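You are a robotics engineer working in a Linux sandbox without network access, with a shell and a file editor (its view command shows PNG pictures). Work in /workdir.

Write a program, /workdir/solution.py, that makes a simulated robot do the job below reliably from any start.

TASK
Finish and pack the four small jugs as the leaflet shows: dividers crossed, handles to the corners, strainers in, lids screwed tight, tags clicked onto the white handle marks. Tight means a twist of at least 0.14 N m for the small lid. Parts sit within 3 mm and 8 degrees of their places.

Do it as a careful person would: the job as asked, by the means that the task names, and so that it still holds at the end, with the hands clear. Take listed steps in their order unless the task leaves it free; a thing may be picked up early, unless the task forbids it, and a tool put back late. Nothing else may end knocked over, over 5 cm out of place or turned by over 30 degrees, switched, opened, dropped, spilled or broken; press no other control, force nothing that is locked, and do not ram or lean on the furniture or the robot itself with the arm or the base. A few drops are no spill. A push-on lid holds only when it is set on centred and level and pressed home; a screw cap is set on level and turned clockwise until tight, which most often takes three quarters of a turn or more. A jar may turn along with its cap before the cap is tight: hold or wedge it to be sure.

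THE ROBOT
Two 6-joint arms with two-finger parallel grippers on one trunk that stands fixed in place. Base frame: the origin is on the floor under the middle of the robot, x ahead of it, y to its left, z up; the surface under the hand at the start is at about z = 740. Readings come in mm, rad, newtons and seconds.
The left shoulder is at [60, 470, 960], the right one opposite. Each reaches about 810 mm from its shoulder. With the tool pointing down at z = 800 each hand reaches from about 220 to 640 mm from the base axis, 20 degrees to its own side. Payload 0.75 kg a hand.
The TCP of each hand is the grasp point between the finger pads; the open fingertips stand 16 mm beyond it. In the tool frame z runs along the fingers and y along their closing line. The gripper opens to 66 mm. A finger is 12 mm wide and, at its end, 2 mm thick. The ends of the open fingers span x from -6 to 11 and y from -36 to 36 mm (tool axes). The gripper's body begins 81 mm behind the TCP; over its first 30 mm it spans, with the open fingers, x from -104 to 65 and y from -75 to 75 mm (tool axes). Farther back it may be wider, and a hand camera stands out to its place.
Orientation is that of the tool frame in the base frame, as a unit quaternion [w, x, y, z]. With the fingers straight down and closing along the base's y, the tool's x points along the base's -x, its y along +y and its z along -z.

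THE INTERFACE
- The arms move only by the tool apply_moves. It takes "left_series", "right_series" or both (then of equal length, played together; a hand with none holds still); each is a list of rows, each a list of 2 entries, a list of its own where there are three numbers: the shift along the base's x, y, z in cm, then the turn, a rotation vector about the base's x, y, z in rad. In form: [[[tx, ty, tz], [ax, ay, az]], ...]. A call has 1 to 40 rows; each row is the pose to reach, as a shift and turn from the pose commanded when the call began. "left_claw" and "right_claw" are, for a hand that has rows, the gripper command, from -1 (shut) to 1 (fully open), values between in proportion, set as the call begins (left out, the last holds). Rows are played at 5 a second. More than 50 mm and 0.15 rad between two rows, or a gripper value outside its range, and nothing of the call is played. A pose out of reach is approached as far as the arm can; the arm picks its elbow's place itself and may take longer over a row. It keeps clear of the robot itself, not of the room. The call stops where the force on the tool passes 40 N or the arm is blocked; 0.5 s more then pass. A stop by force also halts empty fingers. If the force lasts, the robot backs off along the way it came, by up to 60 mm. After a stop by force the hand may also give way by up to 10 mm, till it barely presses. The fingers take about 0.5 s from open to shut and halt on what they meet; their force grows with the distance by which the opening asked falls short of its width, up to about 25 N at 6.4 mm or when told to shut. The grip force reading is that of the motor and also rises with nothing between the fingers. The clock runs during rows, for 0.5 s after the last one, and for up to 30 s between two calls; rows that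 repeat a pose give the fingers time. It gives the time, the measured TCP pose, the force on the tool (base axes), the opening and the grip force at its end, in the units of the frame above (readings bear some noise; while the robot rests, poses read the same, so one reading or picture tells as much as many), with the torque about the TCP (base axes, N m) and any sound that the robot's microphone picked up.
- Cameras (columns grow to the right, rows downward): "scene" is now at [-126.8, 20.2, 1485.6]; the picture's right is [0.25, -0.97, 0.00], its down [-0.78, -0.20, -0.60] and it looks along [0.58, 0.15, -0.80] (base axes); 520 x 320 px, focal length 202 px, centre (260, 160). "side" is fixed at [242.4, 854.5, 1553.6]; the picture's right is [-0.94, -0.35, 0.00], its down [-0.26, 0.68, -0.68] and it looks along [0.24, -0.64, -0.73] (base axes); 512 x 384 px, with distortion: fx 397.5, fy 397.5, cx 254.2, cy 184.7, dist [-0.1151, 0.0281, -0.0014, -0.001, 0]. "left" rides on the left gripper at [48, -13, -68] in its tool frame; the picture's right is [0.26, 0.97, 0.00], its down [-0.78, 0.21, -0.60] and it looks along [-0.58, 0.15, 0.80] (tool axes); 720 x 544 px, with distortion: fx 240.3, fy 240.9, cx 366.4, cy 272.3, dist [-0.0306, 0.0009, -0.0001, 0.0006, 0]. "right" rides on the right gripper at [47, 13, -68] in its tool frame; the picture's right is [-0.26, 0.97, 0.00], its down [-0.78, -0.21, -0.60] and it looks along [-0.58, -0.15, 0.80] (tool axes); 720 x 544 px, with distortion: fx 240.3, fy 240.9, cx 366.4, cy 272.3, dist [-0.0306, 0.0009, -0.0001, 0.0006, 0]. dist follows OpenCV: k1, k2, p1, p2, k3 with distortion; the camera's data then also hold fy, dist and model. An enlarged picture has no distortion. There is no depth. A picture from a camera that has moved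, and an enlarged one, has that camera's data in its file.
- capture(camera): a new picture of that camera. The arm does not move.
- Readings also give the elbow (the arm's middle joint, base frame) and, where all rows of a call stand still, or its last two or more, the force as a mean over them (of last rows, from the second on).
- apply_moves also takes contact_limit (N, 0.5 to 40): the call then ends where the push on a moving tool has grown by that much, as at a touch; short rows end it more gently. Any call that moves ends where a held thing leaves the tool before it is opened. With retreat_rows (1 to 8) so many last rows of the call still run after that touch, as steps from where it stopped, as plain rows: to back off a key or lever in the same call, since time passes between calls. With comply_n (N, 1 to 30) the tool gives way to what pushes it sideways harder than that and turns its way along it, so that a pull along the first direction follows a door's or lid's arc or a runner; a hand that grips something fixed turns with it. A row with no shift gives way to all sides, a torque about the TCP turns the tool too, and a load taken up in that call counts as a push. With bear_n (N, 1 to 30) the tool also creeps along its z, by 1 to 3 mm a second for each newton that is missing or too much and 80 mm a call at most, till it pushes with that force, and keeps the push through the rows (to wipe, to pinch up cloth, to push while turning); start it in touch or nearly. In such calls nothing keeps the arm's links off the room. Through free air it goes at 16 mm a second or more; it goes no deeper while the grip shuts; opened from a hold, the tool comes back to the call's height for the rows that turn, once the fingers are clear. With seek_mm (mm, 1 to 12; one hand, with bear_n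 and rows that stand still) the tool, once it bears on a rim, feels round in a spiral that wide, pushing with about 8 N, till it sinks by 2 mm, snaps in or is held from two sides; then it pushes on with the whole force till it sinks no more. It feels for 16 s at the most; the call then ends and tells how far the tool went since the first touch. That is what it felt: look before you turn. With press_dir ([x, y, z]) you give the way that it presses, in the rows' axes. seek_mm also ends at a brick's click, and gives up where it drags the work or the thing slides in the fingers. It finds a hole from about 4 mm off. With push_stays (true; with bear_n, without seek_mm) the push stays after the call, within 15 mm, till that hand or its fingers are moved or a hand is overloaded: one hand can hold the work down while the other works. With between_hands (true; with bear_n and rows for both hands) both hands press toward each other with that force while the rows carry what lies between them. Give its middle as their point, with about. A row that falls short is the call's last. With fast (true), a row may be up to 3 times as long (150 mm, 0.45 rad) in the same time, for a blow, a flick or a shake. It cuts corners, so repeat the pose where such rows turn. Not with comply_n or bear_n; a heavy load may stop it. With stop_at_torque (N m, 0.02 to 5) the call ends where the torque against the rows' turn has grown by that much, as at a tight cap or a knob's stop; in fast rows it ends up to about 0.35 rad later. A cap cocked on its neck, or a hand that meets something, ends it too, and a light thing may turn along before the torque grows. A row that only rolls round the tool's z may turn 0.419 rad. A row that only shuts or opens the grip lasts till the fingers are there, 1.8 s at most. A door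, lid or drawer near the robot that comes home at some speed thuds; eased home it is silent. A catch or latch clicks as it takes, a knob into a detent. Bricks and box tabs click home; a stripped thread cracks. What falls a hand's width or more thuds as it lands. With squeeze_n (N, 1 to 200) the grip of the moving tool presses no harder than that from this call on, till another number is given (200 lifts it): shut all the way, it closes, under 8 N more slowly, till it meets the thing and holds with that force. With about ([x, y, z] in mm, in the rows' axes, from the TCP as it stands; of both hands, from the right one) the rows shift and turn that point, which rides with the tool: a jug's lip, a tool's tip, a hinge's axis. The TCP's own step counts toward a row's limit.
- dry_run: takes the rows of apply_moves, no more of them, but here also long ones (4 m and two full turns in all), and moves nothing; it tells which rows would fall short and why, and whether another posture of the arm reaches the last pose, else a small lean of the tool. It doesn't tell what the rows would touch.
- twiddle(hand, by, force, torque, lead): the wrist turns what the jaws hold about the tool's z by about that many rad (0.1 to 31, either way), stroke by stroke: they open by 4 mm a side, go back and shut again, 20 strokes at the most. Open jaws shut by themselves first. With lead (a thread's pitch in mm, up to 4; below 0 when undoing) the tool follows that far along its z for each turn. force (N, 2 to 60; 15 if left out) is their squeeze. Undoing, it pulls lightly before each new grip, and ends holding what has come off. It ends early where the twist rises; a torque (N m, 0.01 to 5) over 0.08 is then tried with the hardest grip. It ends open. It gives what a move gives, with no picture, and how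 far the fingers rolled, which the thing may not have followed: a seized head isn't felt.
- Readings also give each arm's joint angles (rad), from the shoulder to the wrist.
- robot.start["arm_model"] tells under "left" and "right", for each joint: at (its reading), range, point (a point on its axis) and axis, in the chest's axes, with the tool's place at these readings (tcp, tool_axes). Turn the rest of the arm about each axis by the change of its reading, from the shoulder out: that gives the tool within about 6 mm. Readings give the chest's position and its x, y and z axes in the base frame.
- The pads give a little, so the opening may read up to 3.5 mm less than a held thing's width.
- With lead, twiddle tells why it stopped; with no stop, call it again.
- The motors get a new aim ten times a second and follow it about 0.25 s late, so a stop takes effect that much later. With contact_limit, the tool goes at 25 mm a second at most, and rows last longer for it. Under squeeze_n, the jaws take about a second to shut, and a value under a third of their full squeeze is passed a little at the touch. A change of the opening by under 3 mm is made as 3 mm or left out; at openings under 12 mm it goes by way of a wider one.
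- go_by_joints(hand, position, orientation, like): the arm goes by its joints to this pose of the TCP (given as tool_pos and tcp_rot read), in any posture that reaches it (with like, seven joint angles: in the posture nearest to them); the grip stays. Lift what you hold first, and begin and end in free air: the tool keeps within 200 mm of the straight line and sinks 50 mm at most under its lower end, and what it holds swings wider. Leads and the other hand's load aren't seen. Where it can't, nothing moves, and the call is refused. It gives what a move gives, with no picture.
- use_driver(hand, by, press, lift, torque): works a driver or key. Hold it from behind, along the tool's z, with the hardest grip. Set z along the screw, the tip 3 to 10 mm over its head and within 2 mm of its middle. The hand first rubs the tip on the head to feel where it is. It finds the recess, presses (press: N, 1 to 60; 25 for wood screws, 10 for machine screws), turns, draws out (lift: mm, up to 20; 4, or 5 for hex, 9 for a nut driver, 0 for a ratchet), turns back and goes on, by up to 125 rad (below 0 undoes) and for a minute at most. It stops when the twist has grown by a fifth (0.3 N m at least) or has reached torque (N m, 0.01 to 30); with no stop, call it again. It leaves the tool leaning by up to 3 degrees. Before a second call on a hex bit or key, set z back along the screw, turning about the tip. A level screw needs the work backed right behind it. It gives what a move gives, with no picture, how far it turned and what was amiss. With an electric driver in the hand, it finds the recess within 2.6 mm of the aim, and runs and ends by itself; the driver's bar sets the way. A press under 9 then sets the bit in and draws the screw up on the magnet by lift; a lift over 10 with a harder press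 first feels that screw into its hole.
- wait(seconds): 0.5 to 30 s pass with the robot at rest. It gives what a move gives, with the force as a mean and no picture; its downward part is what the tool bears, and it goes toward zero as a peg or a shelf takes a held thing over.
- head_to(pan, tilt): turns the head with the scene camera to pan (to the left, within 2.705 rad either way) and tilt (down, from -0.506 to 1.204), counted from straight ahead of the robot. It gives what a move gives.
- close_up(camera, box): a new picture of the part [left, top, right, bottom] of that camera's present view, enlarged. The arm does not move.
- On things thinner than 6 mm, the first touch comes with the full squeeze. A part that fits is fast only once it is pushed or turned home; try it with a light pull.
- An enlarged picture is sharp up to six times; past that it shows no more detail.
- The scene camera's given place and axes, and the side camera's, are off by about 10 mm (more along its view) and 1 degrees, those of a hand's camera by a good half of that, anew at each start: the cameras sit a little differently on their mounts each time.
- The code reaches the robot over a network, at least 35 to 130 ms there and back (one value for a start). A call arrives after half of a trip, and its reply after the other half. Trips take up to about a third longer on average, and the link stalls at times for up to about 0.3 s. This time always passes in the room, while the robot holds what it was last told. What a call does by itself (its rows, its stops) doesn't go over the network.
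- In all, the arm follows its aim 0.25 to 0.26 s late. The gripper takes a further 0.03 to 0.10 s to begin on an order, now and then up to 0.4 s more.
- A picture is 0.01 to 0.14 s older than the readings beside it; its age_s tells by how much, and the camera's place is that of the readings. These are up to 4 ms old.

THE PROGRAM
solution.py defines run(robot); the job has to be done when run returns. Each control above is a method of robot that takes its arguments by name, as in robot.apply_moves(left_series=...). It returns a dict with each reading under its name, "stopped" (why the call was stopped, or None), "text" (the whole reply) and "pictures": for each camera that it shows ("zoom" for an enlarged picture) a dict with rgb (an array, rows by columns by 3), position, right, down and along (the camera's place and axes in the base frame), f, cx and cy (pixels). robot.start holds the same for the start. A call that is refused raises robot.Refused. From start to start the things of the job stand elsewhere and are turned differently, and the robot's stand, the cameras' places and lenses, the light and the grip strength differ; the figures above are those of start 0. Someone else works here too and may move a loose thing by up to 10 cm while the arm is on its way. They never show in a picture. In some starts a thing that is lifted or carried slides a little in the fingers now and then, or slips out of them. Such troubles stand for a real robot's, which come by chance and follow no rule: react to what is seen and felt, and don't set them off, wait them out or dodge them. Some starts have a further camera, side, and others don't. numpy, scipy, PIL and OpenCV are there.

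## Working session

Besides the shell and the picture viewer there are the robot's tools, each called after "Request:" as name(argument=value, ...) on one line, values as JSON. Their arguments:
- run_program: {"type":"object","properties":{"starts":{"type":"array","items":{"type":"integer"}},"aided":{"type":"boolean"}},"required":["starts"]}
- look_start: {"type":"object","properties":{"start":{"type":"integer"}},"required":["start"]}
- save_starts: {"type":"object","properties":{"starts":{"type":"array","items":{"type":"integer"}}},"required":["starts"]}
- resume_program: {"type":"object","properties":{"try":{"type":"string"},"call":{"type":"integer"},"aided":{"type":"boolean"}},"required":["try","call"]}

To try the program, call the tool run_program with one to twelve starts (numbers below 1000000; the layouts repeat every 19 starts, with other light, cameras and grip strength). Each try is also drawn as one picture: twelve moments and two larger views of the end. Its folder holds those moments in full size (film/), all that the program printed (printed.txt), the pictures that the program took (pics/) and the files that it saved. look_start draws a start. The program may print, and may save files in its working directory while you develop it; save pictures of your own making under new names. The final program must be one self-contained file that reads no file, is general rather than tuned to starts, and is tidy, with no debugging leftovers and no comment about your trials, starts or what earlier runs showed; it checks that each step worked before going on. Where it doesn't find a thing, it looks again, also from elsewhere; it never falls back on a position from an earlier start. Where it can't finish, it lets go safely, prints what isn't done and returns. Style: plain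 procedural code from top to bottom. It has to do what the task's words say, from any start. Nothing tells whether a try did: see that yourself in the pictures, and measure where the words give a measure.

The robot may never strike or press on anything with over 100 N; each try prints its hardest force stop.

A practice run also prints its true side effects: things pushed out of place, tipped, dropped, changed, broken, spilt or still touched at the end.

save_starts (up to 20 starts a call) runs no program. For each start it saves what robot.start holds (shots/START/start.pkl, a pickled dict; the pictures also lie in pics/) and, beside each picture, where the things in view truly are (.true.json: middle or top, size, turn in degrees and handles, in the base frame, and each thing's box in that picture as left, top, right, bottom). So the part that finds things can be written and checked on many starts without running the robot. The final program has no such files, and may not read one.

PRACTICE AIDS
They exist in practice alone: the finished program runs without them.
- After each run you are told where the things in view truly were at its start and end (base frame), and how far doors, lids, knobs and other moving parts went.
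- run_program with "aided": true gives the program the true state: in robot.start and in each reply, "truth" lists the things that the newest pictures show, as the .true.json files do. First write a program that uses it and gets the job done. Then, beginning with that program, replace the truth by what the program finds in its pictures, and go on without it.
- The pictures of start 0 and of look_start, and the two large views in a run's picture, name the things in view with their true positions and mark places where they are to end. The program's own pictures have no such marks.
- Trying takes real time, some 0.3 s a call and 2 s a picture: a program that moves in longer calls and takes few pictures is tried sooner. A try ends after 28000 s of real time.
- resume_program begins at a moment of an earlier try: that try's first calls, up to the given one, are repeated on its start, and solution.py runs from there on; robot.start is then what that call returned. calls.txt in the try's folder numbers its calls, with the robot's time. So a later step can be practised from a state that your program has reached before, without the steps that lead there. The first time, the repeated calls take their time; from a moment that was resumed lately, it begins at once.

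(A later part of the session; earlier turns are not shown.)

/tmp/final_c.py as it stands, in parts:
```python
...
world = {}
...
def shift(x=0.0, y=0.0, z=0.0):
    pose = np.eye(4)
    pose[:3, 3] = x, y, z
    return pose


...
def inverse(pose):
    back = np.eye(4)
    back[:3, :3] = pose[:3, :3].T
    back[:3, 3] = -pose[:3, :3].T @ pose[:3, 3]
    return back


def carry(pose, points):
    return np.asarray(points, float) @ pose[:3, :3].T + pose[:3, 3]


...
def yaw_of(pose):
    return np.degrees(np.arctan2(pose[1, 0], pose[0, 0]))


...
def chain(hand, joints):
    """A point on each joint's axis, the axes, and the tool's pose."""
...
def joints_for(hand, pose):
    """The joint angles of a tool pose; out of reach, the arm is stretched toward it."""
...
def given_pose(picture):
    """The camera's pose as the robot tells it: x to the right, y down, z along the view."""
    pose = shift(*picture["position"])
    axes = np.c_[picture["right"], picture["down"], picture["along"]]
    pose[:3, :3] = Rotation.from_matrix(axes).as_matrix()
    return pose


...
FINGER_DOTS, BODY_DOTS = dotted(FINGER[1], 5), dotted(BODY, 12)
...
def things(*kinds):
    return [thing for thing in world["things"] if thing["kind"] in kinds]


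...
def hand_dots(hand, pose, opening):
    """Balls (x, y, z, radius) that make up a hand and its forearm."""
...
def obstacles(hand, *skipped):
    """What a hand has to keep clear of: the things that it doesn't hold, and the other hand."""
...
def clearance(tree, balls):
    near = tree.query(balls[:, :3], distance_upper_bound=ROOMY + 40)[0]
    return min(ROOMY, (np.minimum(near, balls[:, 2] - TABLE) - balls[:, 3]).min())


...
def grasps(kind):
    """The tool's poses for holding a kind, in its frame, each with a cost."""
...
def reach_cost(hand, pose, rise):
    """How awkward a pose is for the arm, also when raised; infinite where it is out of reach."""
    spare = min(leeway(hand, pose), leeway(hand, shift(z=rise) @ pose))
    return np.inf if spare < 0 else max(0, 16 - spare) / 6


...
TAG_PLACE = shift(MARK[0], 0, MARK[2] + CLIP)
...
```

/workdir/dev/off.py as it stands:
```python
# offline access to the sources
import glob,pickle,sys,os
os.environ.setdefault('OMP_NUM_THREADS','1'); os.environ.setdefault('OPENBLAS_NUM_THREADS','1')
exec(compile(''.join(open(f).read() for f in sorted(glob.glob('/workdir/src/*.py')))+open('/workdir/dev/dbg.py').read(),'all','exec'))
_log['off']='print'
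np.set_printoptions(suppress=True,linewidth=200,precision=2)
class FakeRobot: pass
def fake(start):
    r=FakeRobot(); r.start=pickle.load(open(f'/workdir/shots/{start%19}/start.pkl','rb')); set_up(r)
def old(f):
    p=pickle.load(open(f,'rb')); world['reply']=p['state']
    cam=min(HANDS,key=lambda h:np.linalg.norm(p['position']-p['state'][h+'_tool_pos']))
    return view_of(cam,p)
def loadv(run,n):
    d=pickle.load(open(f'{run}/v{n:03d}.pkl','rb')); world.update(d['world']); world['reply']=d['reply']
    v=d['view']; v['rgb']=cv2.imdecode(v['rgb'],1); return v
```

```bash
cd /workdir; cp /tmp/final_c.py solution.py; L=runs/081_start104/log.txt; n=$(grep -n "STEP 17" $L | cut -d: -f1); tail -n +$n $L | grep -v -E " (play|servo|fit|search) " | cut -c1-190 | head -90
```

```text
1497.1 STEP 17 tag 1 real 910 cpu 146 MB 470
1497.1 PLAN tag [468.86 -19.97 812.57] 7.11
1497.1 PICK left tag 7.11 [-6.6   0.    4.59] lean 16.00 yaw -0.00
1497.1 route left 38 0 100 0.00 [30, 25]
1508.6 view 232 left
1508.6 match tag [469.9  -21.38 813.62] -90.57 0.01 by [ 1.04 -1.41  1.06 -0.01  0.    0.3 ] found 0.84 0.84
1510.3 view 233 left
1510.3 match tag [469.46 -21.23 813.66] -91.27 0.00 by [-0.43  0.15  0.04  0.    0.   -0.7 ] found 0.86 0.86
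1514.5 AT tag [ 0.93  0.57  0.24 -0.04 -0.34  0.18]
1518.7 route left 29 0 140 0.00 [24, 14]
1525.6 view 234 left
1525.6 hold tag pose [359.13 320.47 979.74] -51.08 tilt 1.75 found 0.91
1525.6 view 235 left
1525.6 match jug [405.54 277.85 747.34] -51.37 0.13 by [-0.09  0.82  0.31  0.1  -0.08  0.29] found 0.57 0.57
1530.6 view 236 left
1530.6 hold tag pose [365.09 320.22 947.03] -51.40 tilt 0.19 found 0.89
1530.6 view 237 left
1530.6 match jug [405.47 277.66 747.12] -51.89 0.14 by [-0.07 -0.18 -0.22  0.11 -0.09 -0.52] found 0.59 0.57
1534.1 view 238 left
1535.3 PUSH [-1.8 -0.3  0.9] [ 0.48 -0.43 13.06] False
1536.3 PUSH [ 0.2 -0.4  3.3] [ 0.32 -0.31 10.16] False
1537.3 PUSH [-0.2 -0.5  4.2] [0.77 0.78 5.83] False
1538.3 PUSH [-0.3 -0.2  3.5] [-0.29  0.17  1.67] False
1539.4 PUSH [-0.4 -0.7  7.4] [ 0.82  0.24 -0.54] False
1540.4 PUSH [-3.7  1.2 13.4] [ 1.21  0.6  -0.89] False
1541.6 NEARER [0.26 0.01 1.4 ]
1546.2 PUSH [0.6 0.4 8.5] [1.6  1.52 0.57] False
1547.3 PUSH [ 0.7  0.4 11.3] [1.55 1.56 0.24] False
1548.3 PUSH [ 2.3 -0.4 13.3] [1.42 1.27 0.48] False
1549.3 PUSH [ 2.5 -0.7 16. ] [0.94 1.08 0.32] False
1550.3 PUSH [-1.   1.7 19.2] [ 0.19  0.89 -0.68] True
1551.6 HOME [ 0.9   0.67 -0.66]
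1555.2 view 239 left
1555.2 match jug [407.83 277.42 747.36] -50.74 0.10 by [ 2.35 -0.25  0.24  0.1  -0.03  1.15] found 0.60 0.51
1555.2 RESULT jug [ 1.17 -0.91 -0.12  0.    0.   -3.56] TRUE None
1555.2 checkpoint s18 call 1053
1555.2 STEP 18 tag 2 real 954 cpu 151 MB 470
1555.2 PLAN tag [468.47 -73.86 811.09] inf
1555.2 route left 22 0 0 0.00 [24, 30]
1562.6 PICK right tag 5.76 [6.6  0.   4.59] lean 16.00 yaw 180.00
1562.6 route right 17 0 0 0.00 [30, 30]
1567.2 view 240 right
1567.2 match tag [468.04 -74.33 813.36] -91.64 0.01 by [-0.43 -0.46  2.26  0.01  0.01 -0.79] found 0.91 0.91
1568.9 view 241 right
1568.9 match tag [468.22 -73.81 814.56] -90.91 0.01 by [ 0.18  0.52  1.2   0.01 -0.01  0.73] found 0.88 0.88
1574.7 AT tag [-0.91 -0.13 -0.8   0.07  0.29  0.11]
1579.1 route right 4 0 0 0.00 [20, 23]
1581.1 view 242 right
1581.1 hold tag pose [459.57 -12.21 879.25] -90.55 tilt 0.72 found 0.92
1581.1 view 243 right
1581.1 match rail [ 467.58 -100.64  812.06] -90.64 0.00 by [-0.23 -1.24 -0.    0.    0.    0.26] found 0.84 0.84
1584.4 view 244 right
1584.4 hold tag pose [462.33 -12.16 843.5 ] -90.61 tilt 0.10 found 0.90
1584.4 view 245 right
1584.4 match rail [467.85 -96.87 812.05] -90.67 0.04 by [ 0.28  3.76 -0.01  0.04 -0.   -0.03] found 0.85 0.85
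1587.4 view 246 right
1588.6 PUSH [-6.4 -6.7  0.1] [-0.22  0.25 17.14] False
1589.6 PUSH [-4.9 -5.3  1.6] [-0.99 -0.24 14.01] False
1590.8 PUSH [12.1 12.9 -2.2] [ 1.81 -0.24  6.75] False
1592.0 PUSH [-6.3 -6.7  0.5] [-0.07 -0.22  7.24] False
1593.1 PUSH [-12.9 -10.7   1.4] [-1.79 -0.25  7.58] False
1594.1 PUSH [-9.  -8.8  1.5] [-1.16 -0.13  4.73] False
1595.1 PUSH [-7.8 -6.7  2.2] [-0.45 -0.14  1.76] False
1596.1 PUSH [-13.1 -11.8   1.8] [-0.15 -0.05 -2.38] False
1597.3 PUSH [8.9 8.8 2.9] [-0.51  0.09 -2.51] False
1598.3 PUSH [7.4 7.8 4.7] [-0.83  0.15 -2.48] False
1599.9 PUSH [-8.6 -8.7 10.3] [-1.12  0.29 -2.72] False
1606.0 view 247 right
1606.0 match tag [469.22  -7.99 815.57] -90.98 0.01 by [ 0.01 -0.14  1.02  0.01 -0.01 -0.25] found 0.92 0.92
1606.0 route right 17 0 0 0.00 [30, 30]
1610.7 PICK left tag 6.66 [-0.02  0.    6.48] lean 16.00 yaw 180.00
1610.7 route left 23 0 60 0.00 [30, 30]
1616.4 view 248 left
1616.4 match tag [469.1   -7.16 813.53] -91.17 0.02 by [-0.12  0.83 -2.04 -0.   -0.02 -0.2 ] found 0.82 0.82
1618.1 view 249 left
1618.1 match tag [468.98  -7.61 811.1 ] -92.46 0.01 by [-0.12 -0.45 -2.42 -0.   -0.01 -1.29] found 0.80 0.81
1622.8 AT tag [-1.51  0.65 -2.73  0.29  0.15 -0.17]
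1627.1 route left 21 0 0 0.00 [22, 14]
1632.4 view 250 left
1632.4 hold tag pose [363.56 122.85 980.92] 41.97 tilt 1.71 found 0.81
1632.4 view 251 left
1632.4 match jug [401.54 169.34 746.71] 41.65 0.15 by [ 0.27 -0.16 -0.41  0.07 -0.13 -0.23] found 0.73 0.73
1637.0 view 252 left
1637.0 hold tag pose [362.65 126.9  945.84] 41.14 tilt 0.02 found 0.79
1637.0 view 253 left
1637.0 match jug [401.27 169.14 746.95] 41.71 0.14 by [-0.26 -0.2   0.23  0.1  -0.1   0.06] found 0.73 0.73
1640.0 view 254 left
1641.2 PUSH [ 5.4 -8.7  0.2] [ 0.03  0.14 15.96] False
1642.4 PUSH [-4.6  5.7 -0.9] [ 0.27 -0.64 15.07] False
1643.4 PUSH [-3.4  5.2  0.1] [ 0.88  0.07 10.62] False
```

```bash
cd /workdir; L=runs/081_start104/log.txt; grep -E "STEP|TROUBLE| OFF | arms | mount " $L | cut -c1-230 | head -70
```

```text
0.0 STEP 0 finding the parts real 0 cpu 0 MB 96
64.0 arms 2512 3551 [-0.22 -0.22 -0.51 -1.4  -3.45  3.21  0.02  0.    0.    0.03  0.22  0.02 -0.54 -0.37  0.1  -0.99 -0.58  1.42 -0.    0.01  0.01  0.05  0.03  0.04] 0.01
64.0 mount left [-12.1    1.09   4.41  -0.39   0.33  -0.19]
64.0 mount right [-5.09 -3.04 10.36  0.32 -0.07  0.1 ]
121.2 STEP 1 carton within reach real 90 cpu 48 MB 470
142.8 STEP 2 divider real 99 cpu 50 MB 470
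217.8 OFF divider [-0.49  0.52 -0.12] -0.60
217.8 STEP 3 cross divider real 141 cpu 53 MB 470
302.9 OFF cross divider [0.89 0.94 0.13] -0.45
302.9 STEP 4 carton within reach real 189 cpu 57 MB 470
302.9 STEP 5 jug 1 real 189 cpu 57 MB 470
360.8 OFF jug [ 0.17  1.31 -0.42] -0.20
360.8 STEP 6 jug 2 real 222 cpu 61 MB 470
405.2 OFF jug [ 2.94 -0.54  0.95] -0.00
430.1 OFF jug [1.78 0.08 1.04] -0.16
430.1 STEP 7 jug 3 real 258 cpu 66 MB 470
476.0 OFF jug [-0.59  0.21 -0.6 ] 0.13
476.0 STEP 8 jug 4 real 281 cpu 68 MB 470
526.3 OFF jug [ 0.33 -1.35 -0.26] 0.57
526.3 STEP 9 strainer 1 real 309 cpu 72 MB 470
567.8 STEP 10 strainer 2 real 330 cpu 75 MB 470
602.4 STEP 11 strainer 3 real 348 cpu 77 MB 470
680.0 STEP 12 strainer 4 real 390 cpu 86 MB 470
760.5 STEP 13 lid 1 real 431 cpu 93 MB 470
856.6 OFF jug [ 3.25 -3.    0.59] -8.35
893.1 OFF jug [ 1.39 -0.05  1.04] 0.01
893.1 STEP 14 lid 2 real 524 cpu 101 MB 470
1004.5 OFF jug [ 4.93 -3.75  1.26] -4.76
1032.5 OFF jug [  4.04 -12.94   1.17] -5.25
1059.1 OFF jug [ 3.09 -0.5   0.69] 0.63
1085.2 OFF jug [ 2.21 -1.4   1.05] 0.32
1108.2 OFF jug [ 2.51 -1.08  0.55] 0.53
1131.1 TROUBLE a jug does not stay on its place
1135.3 OFF jug [ 2.65 -1.43  0.68] 0.39
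1160.2 OFF jug [ 3.85 -1.12  0.68] 0.67
1184.2 OFF jug [ 2.86 -1.23  0.64] 0.43
1208.9 OFF jug [ 2.41 -0.59  0.83] 0.33
1208.9 STEP 15 lid 3 real 739 cpu 128 MB 470
1337.9 OFF jug [ 1.12  2.59 -1.21] -1.82
1371.2 OFF jug [-1.83 -0.07 -0.35] -0.93
1371.2 STEP 16 lid 4 real 835 cpu 139 MB 470
1497.1 OFF jug [ 0.25 -1.64 -0.44] -4.48
1497.1 STEP 17 tag 1 real 910 cpu 146 MB 470
1555.2 STEP 18 tag 2 real 954 cpu 151 MB 470
1668.8 STEP 19 tag 3 real 1028 cpu 158 MB 470
```

```bash
cd /workdir; python - <<'EOF'
exec(open('/workdir/dev/off.py').read())
import json
for n in (232,233,248,249):
    v=loadv('runs/081_start104',n); print(n,v['given'][:3,3],v['given'][:3,2],v['pose'][:3,3],np.degrees(v['joints']).round(1),v['focus'][0],v['centre'])
for n in ('1023_zoom','1025_zoom','1026_left','1027_zoom','1029_zoom','1030_left','1031_zoom','1084_zoom','1091_zoom','1127_zoom'):
    j=json.load(open(f'runs/080_start104/pics/{n}.json')); a=world['left']
    q=joints_for('left',a['given offset']@given_pose(j)@inverse(a['given mount']))
    print(n,j['position'],j['along'],np.degrees(q).round(1),j['f'],j['cx'],j['cy'],j['age_s'],chain('left',q+a['zero'])[2][:3,3])
EOF
sed -n '/STEP 17/,/AT tag/p' runs/081_start104/log.txt | cut -c1-200 | head -24
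```

```text
232 [479.4 -28.1 945.9] [-0.2   0.41 -0.89] [477.49 -26.79 949.9 ] [ -46.3   60.7   26.7   -8.5   86.  -138.5] 945.1 [373.5 616.5]
233 [480.4 -33.5 913.4] [-0.21  0.39 -0.9 ] [478.87 -32.39 917.33] [ -46.3   62.8   29.1  -10.1   81.  -137.7] 846.4 [370.4 513.3]
248 [451.   69.2 935.4] [ 0.14 -0.73 -0.67] [456.53  46.91 938.43] [-45.4  58.   30.9 -10.9  84.1  42.9] 781.2 [279.6 767.9]
249 [453.7  68.9 895.2] [ 0.14 -0.73 -0.67] [459.57  46.37 898.15] [-45.4  59.6  35.4 -10.5  78.1  44.6] 644.6 [314.6 604.2]
1023_zoom [481.5, -29.9, 952.3] [-0.2057, 0.4193, -0.8842] [ -46.2   67.8   11.2   -8.8   95.  -139.3] 945.6 374.2 609.2 0.044 [467.87  -9.27 886.42]
1025_zoom [467.5, -17.4, 927.3] [-0.1948, 0.3846, -0.9023] [ -46.1   52.9   46.   -10.1   73.3 -135.8] 891.3 407.9 636.3 0.032 [456.5    0.2  860.36]
1026_left [468.1, -17.9, 928.9] [-0.1926, 0.3819, -0.9039] [ -46.1   52.9   45.7  -10.1   73.4 -135.8] 240.3 366.4 272.3 0.027 [457.26  -0.51 861.88]
1027_zoom [468.1, -17.9, 928.9] [-0.1926, 0.3819, -0.9039] [ -46.1   52.9   45.7  -10.1   73.4 -135.8] 892.5 434.9 677.1 0.031 [457.26  -0.51 861.88]
1029_zoom [481.1, -29.7, 935.7] [-0.2242, 0.4343, -0.8724] [ -46.2   69.1   11.5   -8.9   94.9 -139.5] 944.0 386.3 624.9 0.02 [466.1   -7.99 870.46]
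1030_left [482.0, -30.5, 934.5] [-0.2219, 0.4309, -0.8747] [ -46.2   69.4   11.2   -8.9   94.6 -139.5] 240.3 366.4 272.3 0.029 [466.99  -8.85 869.09]
1031_zoom [482.0, -30.5, 934.4] [-0.222, 0.4311, -0.8745] [ -46.2   69.4   11.2   -8.9   94.6 -139.5] 948.9 321.5 513.9 0.033 [466.96  -8.82 868.99]
1084_zoom [488.0, 188.9, 1027.2] [0.7348, -0.5243, -0.4305] [-31.   28.3  67.3  -9.1  56.9  16.5] 469.8 316.8 502.9 0.023 [ 556.23  135.36 1003.51]
1091_zoom [485.8, 191.4, 983.9] [0.6849, -0.561, -0.4651] [-30.5  30.6  71.8 -12.6  53.2  22.1] 483.5 323.4 502.4 0.026 [551.09 135.12 956.69]
1127_zoom [489.1, 191.8, 1034.1] [0.7124, -0.5556, -0.4288] [-30.3  28.2  66.2 -11.2  58.6  19.5] 507.9 325.2 503.9 0.04 [ 555.58  135.9  1010.58]
1497.1 STEP 17 tag 1 real 910 cpu 146 MB 470
1497.1 PLAN tag [468.86 -19.97 812.57] 7.11
1497.1 PICK left tag 7.11 [-6.6   0.    4.59] lean 16.00 yaw -0.00
1497.1 route left 38 0 100 0.00 [30, 25]
1505.4 play left 26 {'left_claw': 0.030303030303030276} at [412.39  77.35 981.49] lag [-2.19  3.87 -1.67  1.33 -0.13 -0.11] F [-7.7, 6.7, -2.3] M [0.18, 0.09, -0.05] gap 34.00 0.00 
1508.6 play left 13 {'left_claw': 0.030303030303030276} at [466.43  -8.18 879.63] lag [-0.83  4.8  -4.17  2.3   0.37  0.25] F [-8.6, 9.4, 0.0] M [0.16, 0.03, -0.02] gap 34.00 0.10 
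1508.6 view 232 left
1508.6 fit tag [232] [ 1.04 -1.41  1.06 -0.01  0.    0.3 ] sd [0.14 0.08 1.04 0.15 0.15 0.53] found 77/92
1508.6 search tag [ 1.5 -1.5  0.   0.   0.   0. ] 0.59
1508.6 fit tag [232] [-0.46  0.09  1.07 -0.01  0.    0.3 ] sd [0.14 0.08 1.05 0.15 0.15 0.53] found 77/92
1508.6 match tag [469.9  -21.38 813.62] -90.57 0.01 by [ 1.04 -1.41  1.06 -0.01  0.    0.3 ] found 0.84 0.84
1510.3 play left 4 {} at [467.21 -15.53 846.74] lag [-3.17  2.25 -1.93  1.7   0.12  0.03] F [-2.5, 3.1, 1.1] M [0.18, 0.04, -0.04] gap 34.00 0.10 
1510.3 view 233 left
1510.3 fit tag [233] [-0.43  0.15  0.04  0.    0.   -0.7 ] sd [0.11 0.11 0.78 0.15 0.15 0.61] found 87/101
1510.3 search tag [0. 0. 0. 0. 0. 0.] 0.56
1510.3 fit tag [233] [-0.43  0.15  0.04  0.    0.   -0.7 ] sd [0.11 0.11 0.78 0.15 0.15 0.61] found 87/101
1510.3 match tag [469.46 -21.23 813.66] -91.27 0.00 by [-0.43  0.15  0.04  0.    0.   -0.7 ] found 0.86 0.86
1512.0 play left 3 {} at [469.22 -14.78 837.77] lag [-3.72  2.33 -2.22  1.76  0.33  0.21] F [-4.4, 5.1, 1.8] M [0.17, 0.03, 0.02] gap 34.00 0.00 
1512.0 servo miss [ 0.38  0.15  0.33 -0.02 -0.23 -0.17] asked [ 0.2   0.79  0.08  0.   -0.81  1.06] got [ 0.2   0.99 -0.25 -0.1  -0.54  0.84] way [ 1.  1.  1. -0. -1.  1.]
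1513.2 play left 3 {} at [471.21 -15.59 829.61] lag [-2.4   1.16 -0.49  1.45  0.1   0.55] F [-0.7, 1.1, 1.4] M [0.08, 0.18, -0.03] gap 34.00 0.00 
1513.2 servo miss [-1.61  0.96 -1.84  0.27  0.24 -0.35] asked [-0.    0.13  1.66  0.03 -1.89  0.56] got [ 0.03  0.28  1.06  0.08 -1.87  0.23] way [ 0.7   1.    1.   -0.13 -1.    1.  ]
1514.5 play left 3 {} at [470.54 -14.06 818.49] lag [-0.75  2.61 -0.14  1.39 -0.23  0.75] F [0.3, -0.4, 3.0] M [0.13, 0.09, -0.01] gap 34.00 0.10 
1514.5 servo miss [-0.93 -0.57 -0.24  0.04  0.34 -0.18] asked [-0.03  0.28  1.57 -0.13 -1.39  0.63] got [-0.01 -0.14  2.37  0.08 -2.06  0.58] way [-0.64  1.    1.   -1.   -1.    1.  ]
1514.5 AT tag [ 0.93  0.57  0.24 -0.04 -0.34  0.18]
```

```bash
cd /workdir; cat > /tmp/q1.py <<'EOF'
exec(open('/workdir/dev/off.py').read())
import json,re
v=loadv('runs/081_start104',232); a=world['left']
for n in ('1084_zoom','1091_zoom','1127_zoom'):
    j=json.load(open(f'runs/080_start104/pics/{n}.json'))
    q=joints_for('left',a['given offset']@given_pose(j)@inverse(a['given mount'])); T=chain('left',q+a['zero'])[2]
    jug=min(things('jug'),key=lambda j:np.linalg.norm((j['pose']-T)[:3,3])); L=inverse(jug['pose']@TAG_PLACE)@T
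    print(n,'tool in tag place',L[:3,3],'z',L[:3,2],'x',L[:3,0])
tree=obstacles('left')
for jug in things('jug'):
    print('jug',jug['pose'][:2,3],yaw_of(jug['pose']))
    for g,c in grasps('tag'):
        P=jug['pose']@TAG_PLACE@g; r=reach_cost('left',shift(z=12)@P,56)
        if r<np.inf:
            body=np.c_[carry(P,BODY_DOTS),np.zeros(len(BODY_DOTS))]
            print('   z',g[:3,2],'x',g[:3,0],'reach %.1f'%r,'room12 %.1f'%clearance(tree,hand_dots('left',shift(z=12)@P,29)),'body0 %.1f'%clearance(tree,body))
EOF
python /tmp/q1.py; for r in runs/06[6-9]_* runs/070_* runs/081_*; do [ -f $r/log.txt ] && awk '/PICK left tag/{p=$0; sub(/.*lean/,"lean",p)} /RESULT jug .*TRUE/{print p, j} /match jug/{s=$0; sub(/.*match jug \[[^]]*\] /,"",s); split(s,a," "); j=int((a[1]+180)/90)}' $r/log.txt; done | sed 's/-0.00/0.00/; s/-180/180/' | sort | uniq -c
```

```text
1084_zoom tool in tag place [ -3.74 -12.49  82.89] z [-0.55 -0.   -0.84] x [ 0.84  0.   -0.55]
1091_zoom tool in tag place [-0.43 -8.55 36.08] z [-0.51  0.04 -0.86] x [ 0.86 -0.03 -0.52]
1127_zoom tool in tag place [ -2.91 -12.38  89.96] z [-0.55  0.02 -0.84] x [ 0.84 -0.02 -0.55]
jug [509.17 167.75] 132.82799782913034
   z [-0.28  0.   -0.96] x [-0.96  0.    0.28] reach 2.1 room12 8.6 body0 30.0
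   z [-0.28  0.   -0.96] x [ 0.96 -0.   -0.28] reach 0.2 room12 8.6 body0 28.3
   z [-0.41  0.   -0.91] x [ 0.91 -0.   -0.41] reach 0.0 room12 8.3 body0 17.5
   z [-0.53  0.   -0.85] x [ 0.85 -0.   -0.53] reach 0.0 room12 8.1 body0 9.0
jug [405.63 277.03] -51.6646703793473
   z [ 0.  0. -1.] x [-1.  0. -0.] reach 0.0 room12 9.1 body0 30.0
   z [ 0.14  0.   -0.99] x [-0.99  0.   -0.14] reach 0.0 room12 8.7 body0 30.0
   z [-0.14  0.   -0.99] x [-0.99  0.    0.14] reach 0.0 room12 8.8 body0 30.0
   z [ 0.28  0.   -0.96] x [-0.96  0.   -0.28] reach 0.0 room12 8.4 body0 30.0
   z [-0.28  0.   -0.96] x [-0.96  0.    0.28] reach 0.0 room12 8.6 body0 30.0
   z [ 0.41  0.   -0.91] x [-0.91  0.   -0.41] reach 0.0 room12 8.3 body0 30.0
   z [ 0.53  0.   -0.85] x [-0.85  0.   -0.53] reach 0.0 room12 8.3 body0 30.0
   z [-0.  0. -1.] x [ 1. -0. -0.] reach 0.0 room12 9.1 body0 30.0
   z [-0.14  0.   -0.99] x [ 0.99 -0.   -0.14] reach 0.5 room12 8.8 body0 30.0
   z [ 0.14 -0.   -0.99] x [ 0.99 -0.    0.14] reach 0.0 room12 8.7 body0 30.0
   z [-0.28  0.   -0.96] x [ 0.96 -0.   -0.28] reach 0.9 room12 8.6 body0 28.3
   z [ 0.28 -0.   -0.96] x [ 0.96 -0.    0.28] reach 0.0 room12 8.4 body0 30.0
   z [-0.41  0.   -0.91] x [ 0.91 -0.   -0.41] reach 1.1 room12 8.3 body0 17.5
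   z [-0.53  0.   -0.85] x [ 0.85 -0.   -0.53] reach 1.2 room12 8.1 body0 9.0
jug [401.27 169.5 ] 41.884451384003796
   z [ 0.  0. -1.] x [-1.  0. -0.] reach 0.0 room12 9.1 body0 30.0
   z [ 0.14  0.   -0.99] x [-0.99  0.   -0.14] reach 0.0 room12 8.7 body0 30.0
   z [-0.14  0.   -0.99] x [-0.99  0.    0.14] reach 0.0 room12 8.8 body0 30.0
   z [ 0.28  0.   -0.96] x [-0.96  0.   -0.28] reach 0.0 room12 8.4 body0 30.0
   z [-0.28  0.   -0.96] x [-0.96  0.    0.28] reach 0.0 room12 8.6 body0 30.0
   z [ 0.41  0.   -0.91] x [-0.91  0.   -0.41] reach 0.0 room12 8.3 body0 30.0
   z [ 0.53  0.   -0.85] x [-0.85  0.   -0.53] reach 0.0 room12 8.3 body0 30.0
   z [-0.  0. -1.] x [ 1. -0. -0.] reach 0.0 room12 9.1 body0 30.0
   z [-0.14  0.   -0.99] x [ 0.99 -0.   -0.14] reach 0.0 room12 8.8 body0 30.0
   z [ 0.14 -0.   -0.99] x [ 0.99 -0.    0.14] reach 0.0 room12 8.7 body0 30.0
   z [-0.28  0.   -0.96] x [ 0.96 -0.   -0.28] reach 0.0 room12 8.6 body0 28.3
   z [ 0.28 -0.   -0.96] x [ 0.96 -0.    0.28] reach 0.0 room12 8.4 body0 30.0
   z [-0.41  0.   -0.91] x [ 0.91 -0.   -0.41] reach 0.0 room12 8.3 body0 17.5
   z [-0.53  0.   -0.85] x [ 0.85 -0.   -0.53] reach 0.0 room12 8.1 body0 9.0
jug [512.01 273.02] -136.85557544019682
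   z [ 0.  0. -1.] x [-1.  0. -0.] reach 0.0 room12 9.1 body0 30.0
   z [ 0.14  0.   -0.99] x [-0.99  0.   -0.14] reach 0.0 room12 8.7 body0 30.0
   z [-0.14  0.   -0.99] x [-0.99  0.    0.14] reach 0.0 room12 8.8 body0 30.0
   z [ 0.28  0.   -0.96] x [-0.96  0.   -0.28] reach 0.9 room12 8.4 body0 30.0
   z [-0.28  0.   -0.96] x [-0.96  0.    0.28] reach 0.0 room12 8.6 body0 30.0
   z [-0.  0. -1.] x [ 1. -0. -0.] reach 0.0 room12 9.1 body0 30.0
   z [-0.14  0.   -0.99] x [ 0.99 -0.   -0.14] reach 0.0 room12 8.8 body0 30.0
   z [ 0.14 -0.   -0.99] x [ 0.99 -0.    0.14] reach 0.0 room12 8.7 body0 30.0
   z [-0.28  0.   -0.96] x [ 0.96 -0.   -0.28] reach 0.0 room12 8.6 body0 28.3
   z [ 0.28 -0.   -0.96] x [ 0.96 -0.    0.28] reach 1.3 room12 8.4 body0 30.0
   z [-0.41  0.   -0.91] x [ 0.91 -0.   -0.41] reach 0.0 room12 8.3 body0 17.5
   z [-0.53  0.   -0.85] x [ 0.85 -0.   -0.53] reach 0.0 room12 8.1 body0 9.0
      8 lean 16.00 yaw 0.00 0
      6 lean 16.00 yaw 0.00 1
     13 lean 16.00 yaw 0.00 2
     12 lean 16.00 yaw 0.00 3
      8 lean 16.00 yaw 180.00 0
     10 lean 16.00 yaw 180.00 1
      4 lean 16.00 yaw 180.00 2
      2 lean 24.00 yaw 0.00 3
```

```bash
cd /workdir; cat src/78_tags.py; sed -n 1,200p src/10_arm.py
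```

```text
# ---------------------------------------------------------------- tags

TAG_PLACE = shift(MARK[0], 0, MARK[2] + CLIP)
TOUCHING = 0.6                  # this high over its place, a tag rests on the handle before it snaps
ASTRIDE = 6.5                   # below this height over its place, both legs of a tag's clip are beside the bar
BETWEEN_LEGS = 15.0             # held up above this height, it stands on its long leg, below it on its short one


def push_down(hand, pose, newtons):
    """Pushes the held tag down in short, corrected steps till it snaps or that force is felt; gives the height left."""
    arm, tag = world[hand], world[hand]["held"]
    top, bands = tag["grasp"][:3, 3], (arm["bias"].copy(), arm["way"].copy())
    for _ in range(16):
        height = (tag["pose"] - pose)[2, 3]
        servo(hand, holding(hand, shift(z=height - (4.0 if force(hand)[2] < 8 else 2.8)) @ pose), top, 1.5)
        trace("PUSH", force(hand), (inverse(pose) @ tag["pose"])[:3, 3], world["snapped"])  # DBG
        true_push(tag)  # DBG
        if world["snapped"] or force(hand)[2] > newtons or (tag["pose"] - pose)[2, 3] < -4:
            break
    arm["bias"], arm["way"] = bands
    bear(hand, tool(hand), -2 * UP, top)
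    return (tag["pose"] - pose)[2, 3]


def click_home(hand, pose):
    """Grips the tag that hangs on a handle hard, and pushes till it snaps; where it doesn't, the grip is eased again.

    The height at which it has touched tells how far it truly is from the camera.
    """
    tag = world[hand]["held"]
    ray = (tool(hand) @ world[hand]["mount"] - tag["pose"])[:3, 3]
    nearer = np.clip(TOUCHING - (tag["pose"] - pose)[2, 3], -3, 3) * ray / ray[2]
    tag["grasp"] = inverse(tool(hand)) @ shift(*nearer) @ tag["pose"]
    trace("NEARER", nearer)  # DBG
    grip(hand, 0, squeeze_n=200)
    pose = pose @ turn("y", _TILT)  # DBG
    settle(hand, holding(hand, shift(z=TOUCHING + 1) @ pose), 1.2, tag["grasp"][:3, 3], 4)
    push_down(hand, pose, 22)
    if not world["snapped"]:
        grip(hand, 0, squeeze_n=GENTLE)


def hang(hand, tag, support, local):
    """Hangs the held tag astride the rail, or clicks it onto a jug's handle; its disc goes down beside that first."""
    on_jug, offsets = support["kind"] == "jug", itertools.cycle((0.5, 2, -1.5))
    world["snapped"], along, aside = False, next(offsets), -0.4

    def posed(height, away):
        return support["pose"] @ local @ shift((along - max(0, away)) * on_jug, -away, height)

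    hover(hand, lambda: posed(TAG_RISE, 9), support)
    for _ in range(6):
        if lower(hand, holding(hand, posed(29, 6)), step=18) > 6:
            break
        if not (check_hold(hand) and spot(hand, support)):
            raise Trouble("the tag or the %s is not to be seen" % support["kind"])
        legs = carry(tag["grasp"], (0, 0, -14))
        servo(hand, holding(hand, posed(23, 1)), legs)
        settle(hand, holding(hand, posed(18, aside)), 0.9, legs, 4)
        look(hand, bounds(tag, tag["pose"], 10))  # DBG
        left = push_down(hand, posed(0, aside), 8)
        if left < ASTRIDE and on_jug and not world["snapped"]:
            click_home(hand, posed(0, 0))
        if world["snapped"] or (left < ASTRIDE and not on_jug):
            return
        if left < ASTRIDE:
            along = next(offsets)
        else:
            aside += 1.7 if left > BETWEEN_LEGS else -1.7
        look(hand, bounds(tag, tag["pose"], 10))  # DBG
        go(hand, holding(hand, tag["pose"] @ shift(-3 * on_jug, 0, max(2, 20 - left))), 8)
        go(hand, holding(hand, posed(31, 4)), 8)
    raise Trouble("a tag does not go on the %s" % support["kind"])


def put_tag(count):
    """Clicks the handiest loose tag onto one of the jugs that have none, unless so many have one."""
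    bare = [jug for jug in things("jug") if part_of(jug, "tag") is None]
    if len(CELLS) - len(bare) >= count:
        return
    bare = [jug for jug in bare if not _FAR or abs(yaw_of(jug["pose"])) > 90]  # DBG
    draw_carton_near()
    tag, goal = fetch("tag", lambda: [jug["pose"] @ TAG_PLACE @ shift(z=12) for jug in bare], TAG_RISE - 12,
                      lambda grasp: 1.5 * (tilt_of(grasp) > 20))
    jug = min(bare, key=lambda jug: np.linalg.norm((jug["pose"] @ TAG_PLACE - goal)[:3, 3]))
    hang("left", tag, jug, TAG_PLACE)
    tag["on"] = jug
    trace("HOME", (inverse(jug["pose"] @ TAG_PLACE) @ tag["pose"])[:3, 3])  # DBG
    let_go("left", WIDTHS["tag"][1], 50)
    tag["pose"] = jug["pose"] @ TAG_PLACE
    in_place("left", jug)
    trace("RESULT", "jug", between(place_of(jug), jug["pose"]), "TRUE", true_tag(tag))  # DBG
"""Packs four small jugs into their display carton as the leaflet shows.

Lengths are in mm, poses are 4 x 4 matrices in the base frame, and angles are in
degrees except for joint angles, which are in rad.
"""
import itertools

import cv2
import numpy as np
from scipy.spatial import ConvexHull, cKDTree
from scipy.spatial.transform import Rotation

TABLE = 740.0
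HANDS = ("left", "right")
UP = np.array([0.0, 0.0, 1.0])

# Everything that is known at present: the robot, its last reply, the arms and the things.
world = {}


class Trouble(Exception):
    """A step did not work."""


# ---------------------------------------------------------------- poses

def shift(x=0.0, y=0.0, z=0.0):
    pose = np.eye(4)
    pose[:3, 3] = x, y, z
    return pose


def turn(axis, degrees):
    """A turn about the axis "x", "y" or "z"."""
    i, j = {"x": (1, 2), "y": (2, 0), "z": (0, 1)}[axis]
    c, s = np.cos(np.radians(degrees)), np.sin(np.radians(degrees))
    pose = np.eye(4)
    pose[i, i], pose[i, j], pose[j, i], pose[j, j] = c, -s, s, c
    return pose


def twist(six):
    """The pose of a shift (mm) and a rotation vector (degrees)."""
    pose = shift(*six[:3])
    pose[:3, :3] = cv2.Rodrigues(np.radians(np.asarray(six[3:], float)))[0]
    return pose


def untwist(pose):
    return np.r_[pose[:3, 3], np.degrees(Rotation.from_matrix(pose[:3, :3]).as_rotvec())]


def inverse(pose):
    back = np.eye(4)
    back[:3, :3] = pose[:3, :3].T
    back[:3, 3] = -pose[:3, :3].T @ pose[:3, 3]
    return back


def carry(pose, points):
    return np.asarray(points, float) @ pose[:3, :3].T + pose[:3, 3]


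def nudged(pose, six):
    """The pose shifted and turned about its own origin, along the base's axes."""
    out = pose.copy()
    out[:3, :3] = twist(six)[:3, :3] @ pose[:3, :3]
    out[:3, 3] += six[:3]
    return out


def between(start, end):
    """The nudge that takes one pose to another."""
    angle = Rotation.from_matrix(end[:3, :3] @ start[:3, :3].T).as_rotvec()
    return np.r_[end[:3, 3] - start[:3, 3], np.degrees(angle)]


def standing(x, y, z, yaw):
    return shift(x, y, z) @ turn("z", yaw)


def yaw_of(pose):
    return np.degrees(np.arctan2(pose[1, 0], pose[0, 0]))


def tilt_of(pose):
    return np.degrees(np.arccos(min(1.0, abs(pose[2, 2]))))


def wrapped(degrees, period=360.0):
    return (degrees + period / 2) % period - period / 2


def unit(vectors):
    return vectors / np.sqrt(np.einsum("...i,...i", vectors, vectors) + 1e-18)[..., None]


def pointing(point, yaw, lean=0.0, toward=0.0):
    """A tool pose: fingers down, turned by yaw, then leaning toward a compass heading."""
    return (shift(*point) @ turn("z", toward) @ turn("y", -lean) @ turn("z", yaw - toward)
            @ turn("y", 180))


# ---------------------------------------------------------------- kinematics

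UPPER_ARM = np.array([59.6, 0.0, 300.0])
FOREARM, HAND_LENGTH = 300.0, 199.7
JOINT_SIGNS = {"left": np.array([-1, 1, 1, -1, 1, -1]), "right": np.ones(6)}
CAMERA_SEAT = {"left": (47.55, -12.55, -67.5), "right": (47.55, 12.55, -67.5)}
JOINT_LOW = np.radians([-170, -100, 27, -100, 12, -170])
JOINT_HIGH = np.radians([170, 67, 170, 100, 122, 170])


def chain(hand, joints):
    """A point on each joint's axis, the axes, and the tool's pose."""
    links = (None, None, UPPER_ARM, (0, 0, FOREARM), None, None)
    frame = shift(*world[hand]["shoulder"])
    points, axes = [], []
    for axis, link, angle in zip("zyyzyz", links, np.degrees(joints)):
        if link is not None:
            frame = frame @ shift(*link)
        frame = frame @ turn(axis, angle)
        points.append(frame[:3, 3])
        axes.append(frame[:3, "xyz".index(axis)])
    return np.array(points), np.array(axes), frame @ shift(z=HAND_LENGTH)


def jacobian(hand, joints, point):
    """Shift of a point that rides on the tool, and the tool's turn (rad), for each joint."""
    points, axes, _ = chain(hand, joints)
    return np.r_[np.cross(axes, point - points).T, axes.T]


def joints_for(hand, pose):
    """The joint angles of a tool pose; out of reach, the arm is stretched toward it."""
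    wrist = pose[:3, 3] - HAND_LENGTH * pose[:3, 2] - world[hand]["shoulder"]
    upper, crank = np.linalg.norm(UPPER_ARM), np.arctan2(UPPER_ARM[0], UPPER_ARM[2])
    cosine = (wrist @ wrist - upper ** 2 - FOREARM ** 2) / (2 * upper * FOREARM)
    bend = np.arccos(np.clip(cosine, -1, 1))
    heading = np.arctan2(wrist[1], wrist[0])
    pitch = (np.arctan2(np.hypot(*wrist[:2]), wrist[2])
             - np.arctan2(FOREARM * np.sin(bend), upper + FOREARM * np.cos(bend)))
    local = (turn("z", np.degrees(heading)) @ turn("y", np.degrees(pitch + bend))).T @ pose
    return np.array([heading, pitch - crank, bend + crank, np.arctan2(local[1, 2], local[0, 2]),
                     np.arccos(np.clip(local[2, 2], -1, 1)), np.arctan2(local[2, 1], -local[2, 0])])


def leeway(hand, pose):
    """How far (degrees) the tightest joint is from its limit; below zero, out of reach."""
    joints = joints_for(hand, pose)
    return np.degrees(min((joints - JOINT_LOW).min(), (JOINT_HIGH - joints).min()))


def bearing(hand, point):
    away = np.asarray(point[:2]) - world[hand]["shoulder"][:2]
    return np.degrees(np.arctan2(away[1], away[0]))


def read_pose(hand):
    reply = world["reply"]
    pose = shift(*reply[hand + "_tool_pos"])
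    pose[:3, :3] = Rotation.from_quat(np.roll(reply[hand + "_tcp_rot"], -1)).as_matrix()
    return pose


def read_joints(hand):
    """The joint readings, blended with the finer reading of the tool's place."""
    joints = np.array(world["reply"][hand + "_joint angles"])[[0, 1, 3, 4, 5, 6]] * JOINT_SIGNS[hand]
    pose = chain(hand, joints)[2]
    miss = between(pose, read_pose(hand))
    weight = np.array([4, 4, 4, 800, 800, 800])
    slope = jacobian(hand, joints, pose[:3, 3]) * weight[:, None]
    pull = slope.T @ (np.r_[miss[:3], np.radians(miss[3:])] * weight)
    return joints + np.linalg.solve(slope.T @ slope + 1e6 * np.eye(6), pull)


def joints_now(hand):
    return read_joints(hand) + world[hand]["zero"]


def tool(hand):
    """Where the tool truly is."""
    return chain(hand, joints_now(hand))[2]


def gap(hand):
    return world["reply"][hand + "_finger_gap"]


def force(hand):
    return np.array(world["reply"][hand + "_ft_force"])


def set_up(robot):
    world.clear()
    world.update(robot=robot, reply=robot.start, things=[], lost=[], snapped=False)
    for hand in HANDS:
        shoulder = np.add(robot.start["arm_model"][hand]["point"][1], robot.start["chest position"])
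        arm = world[hand] = {"shoulder": np.round(shoulder), "zero": np.zeros(6), "bias": np.zeros(6),
                             "way": np.zeros(6), "held": None, "aim": read_pose(hand)}
```

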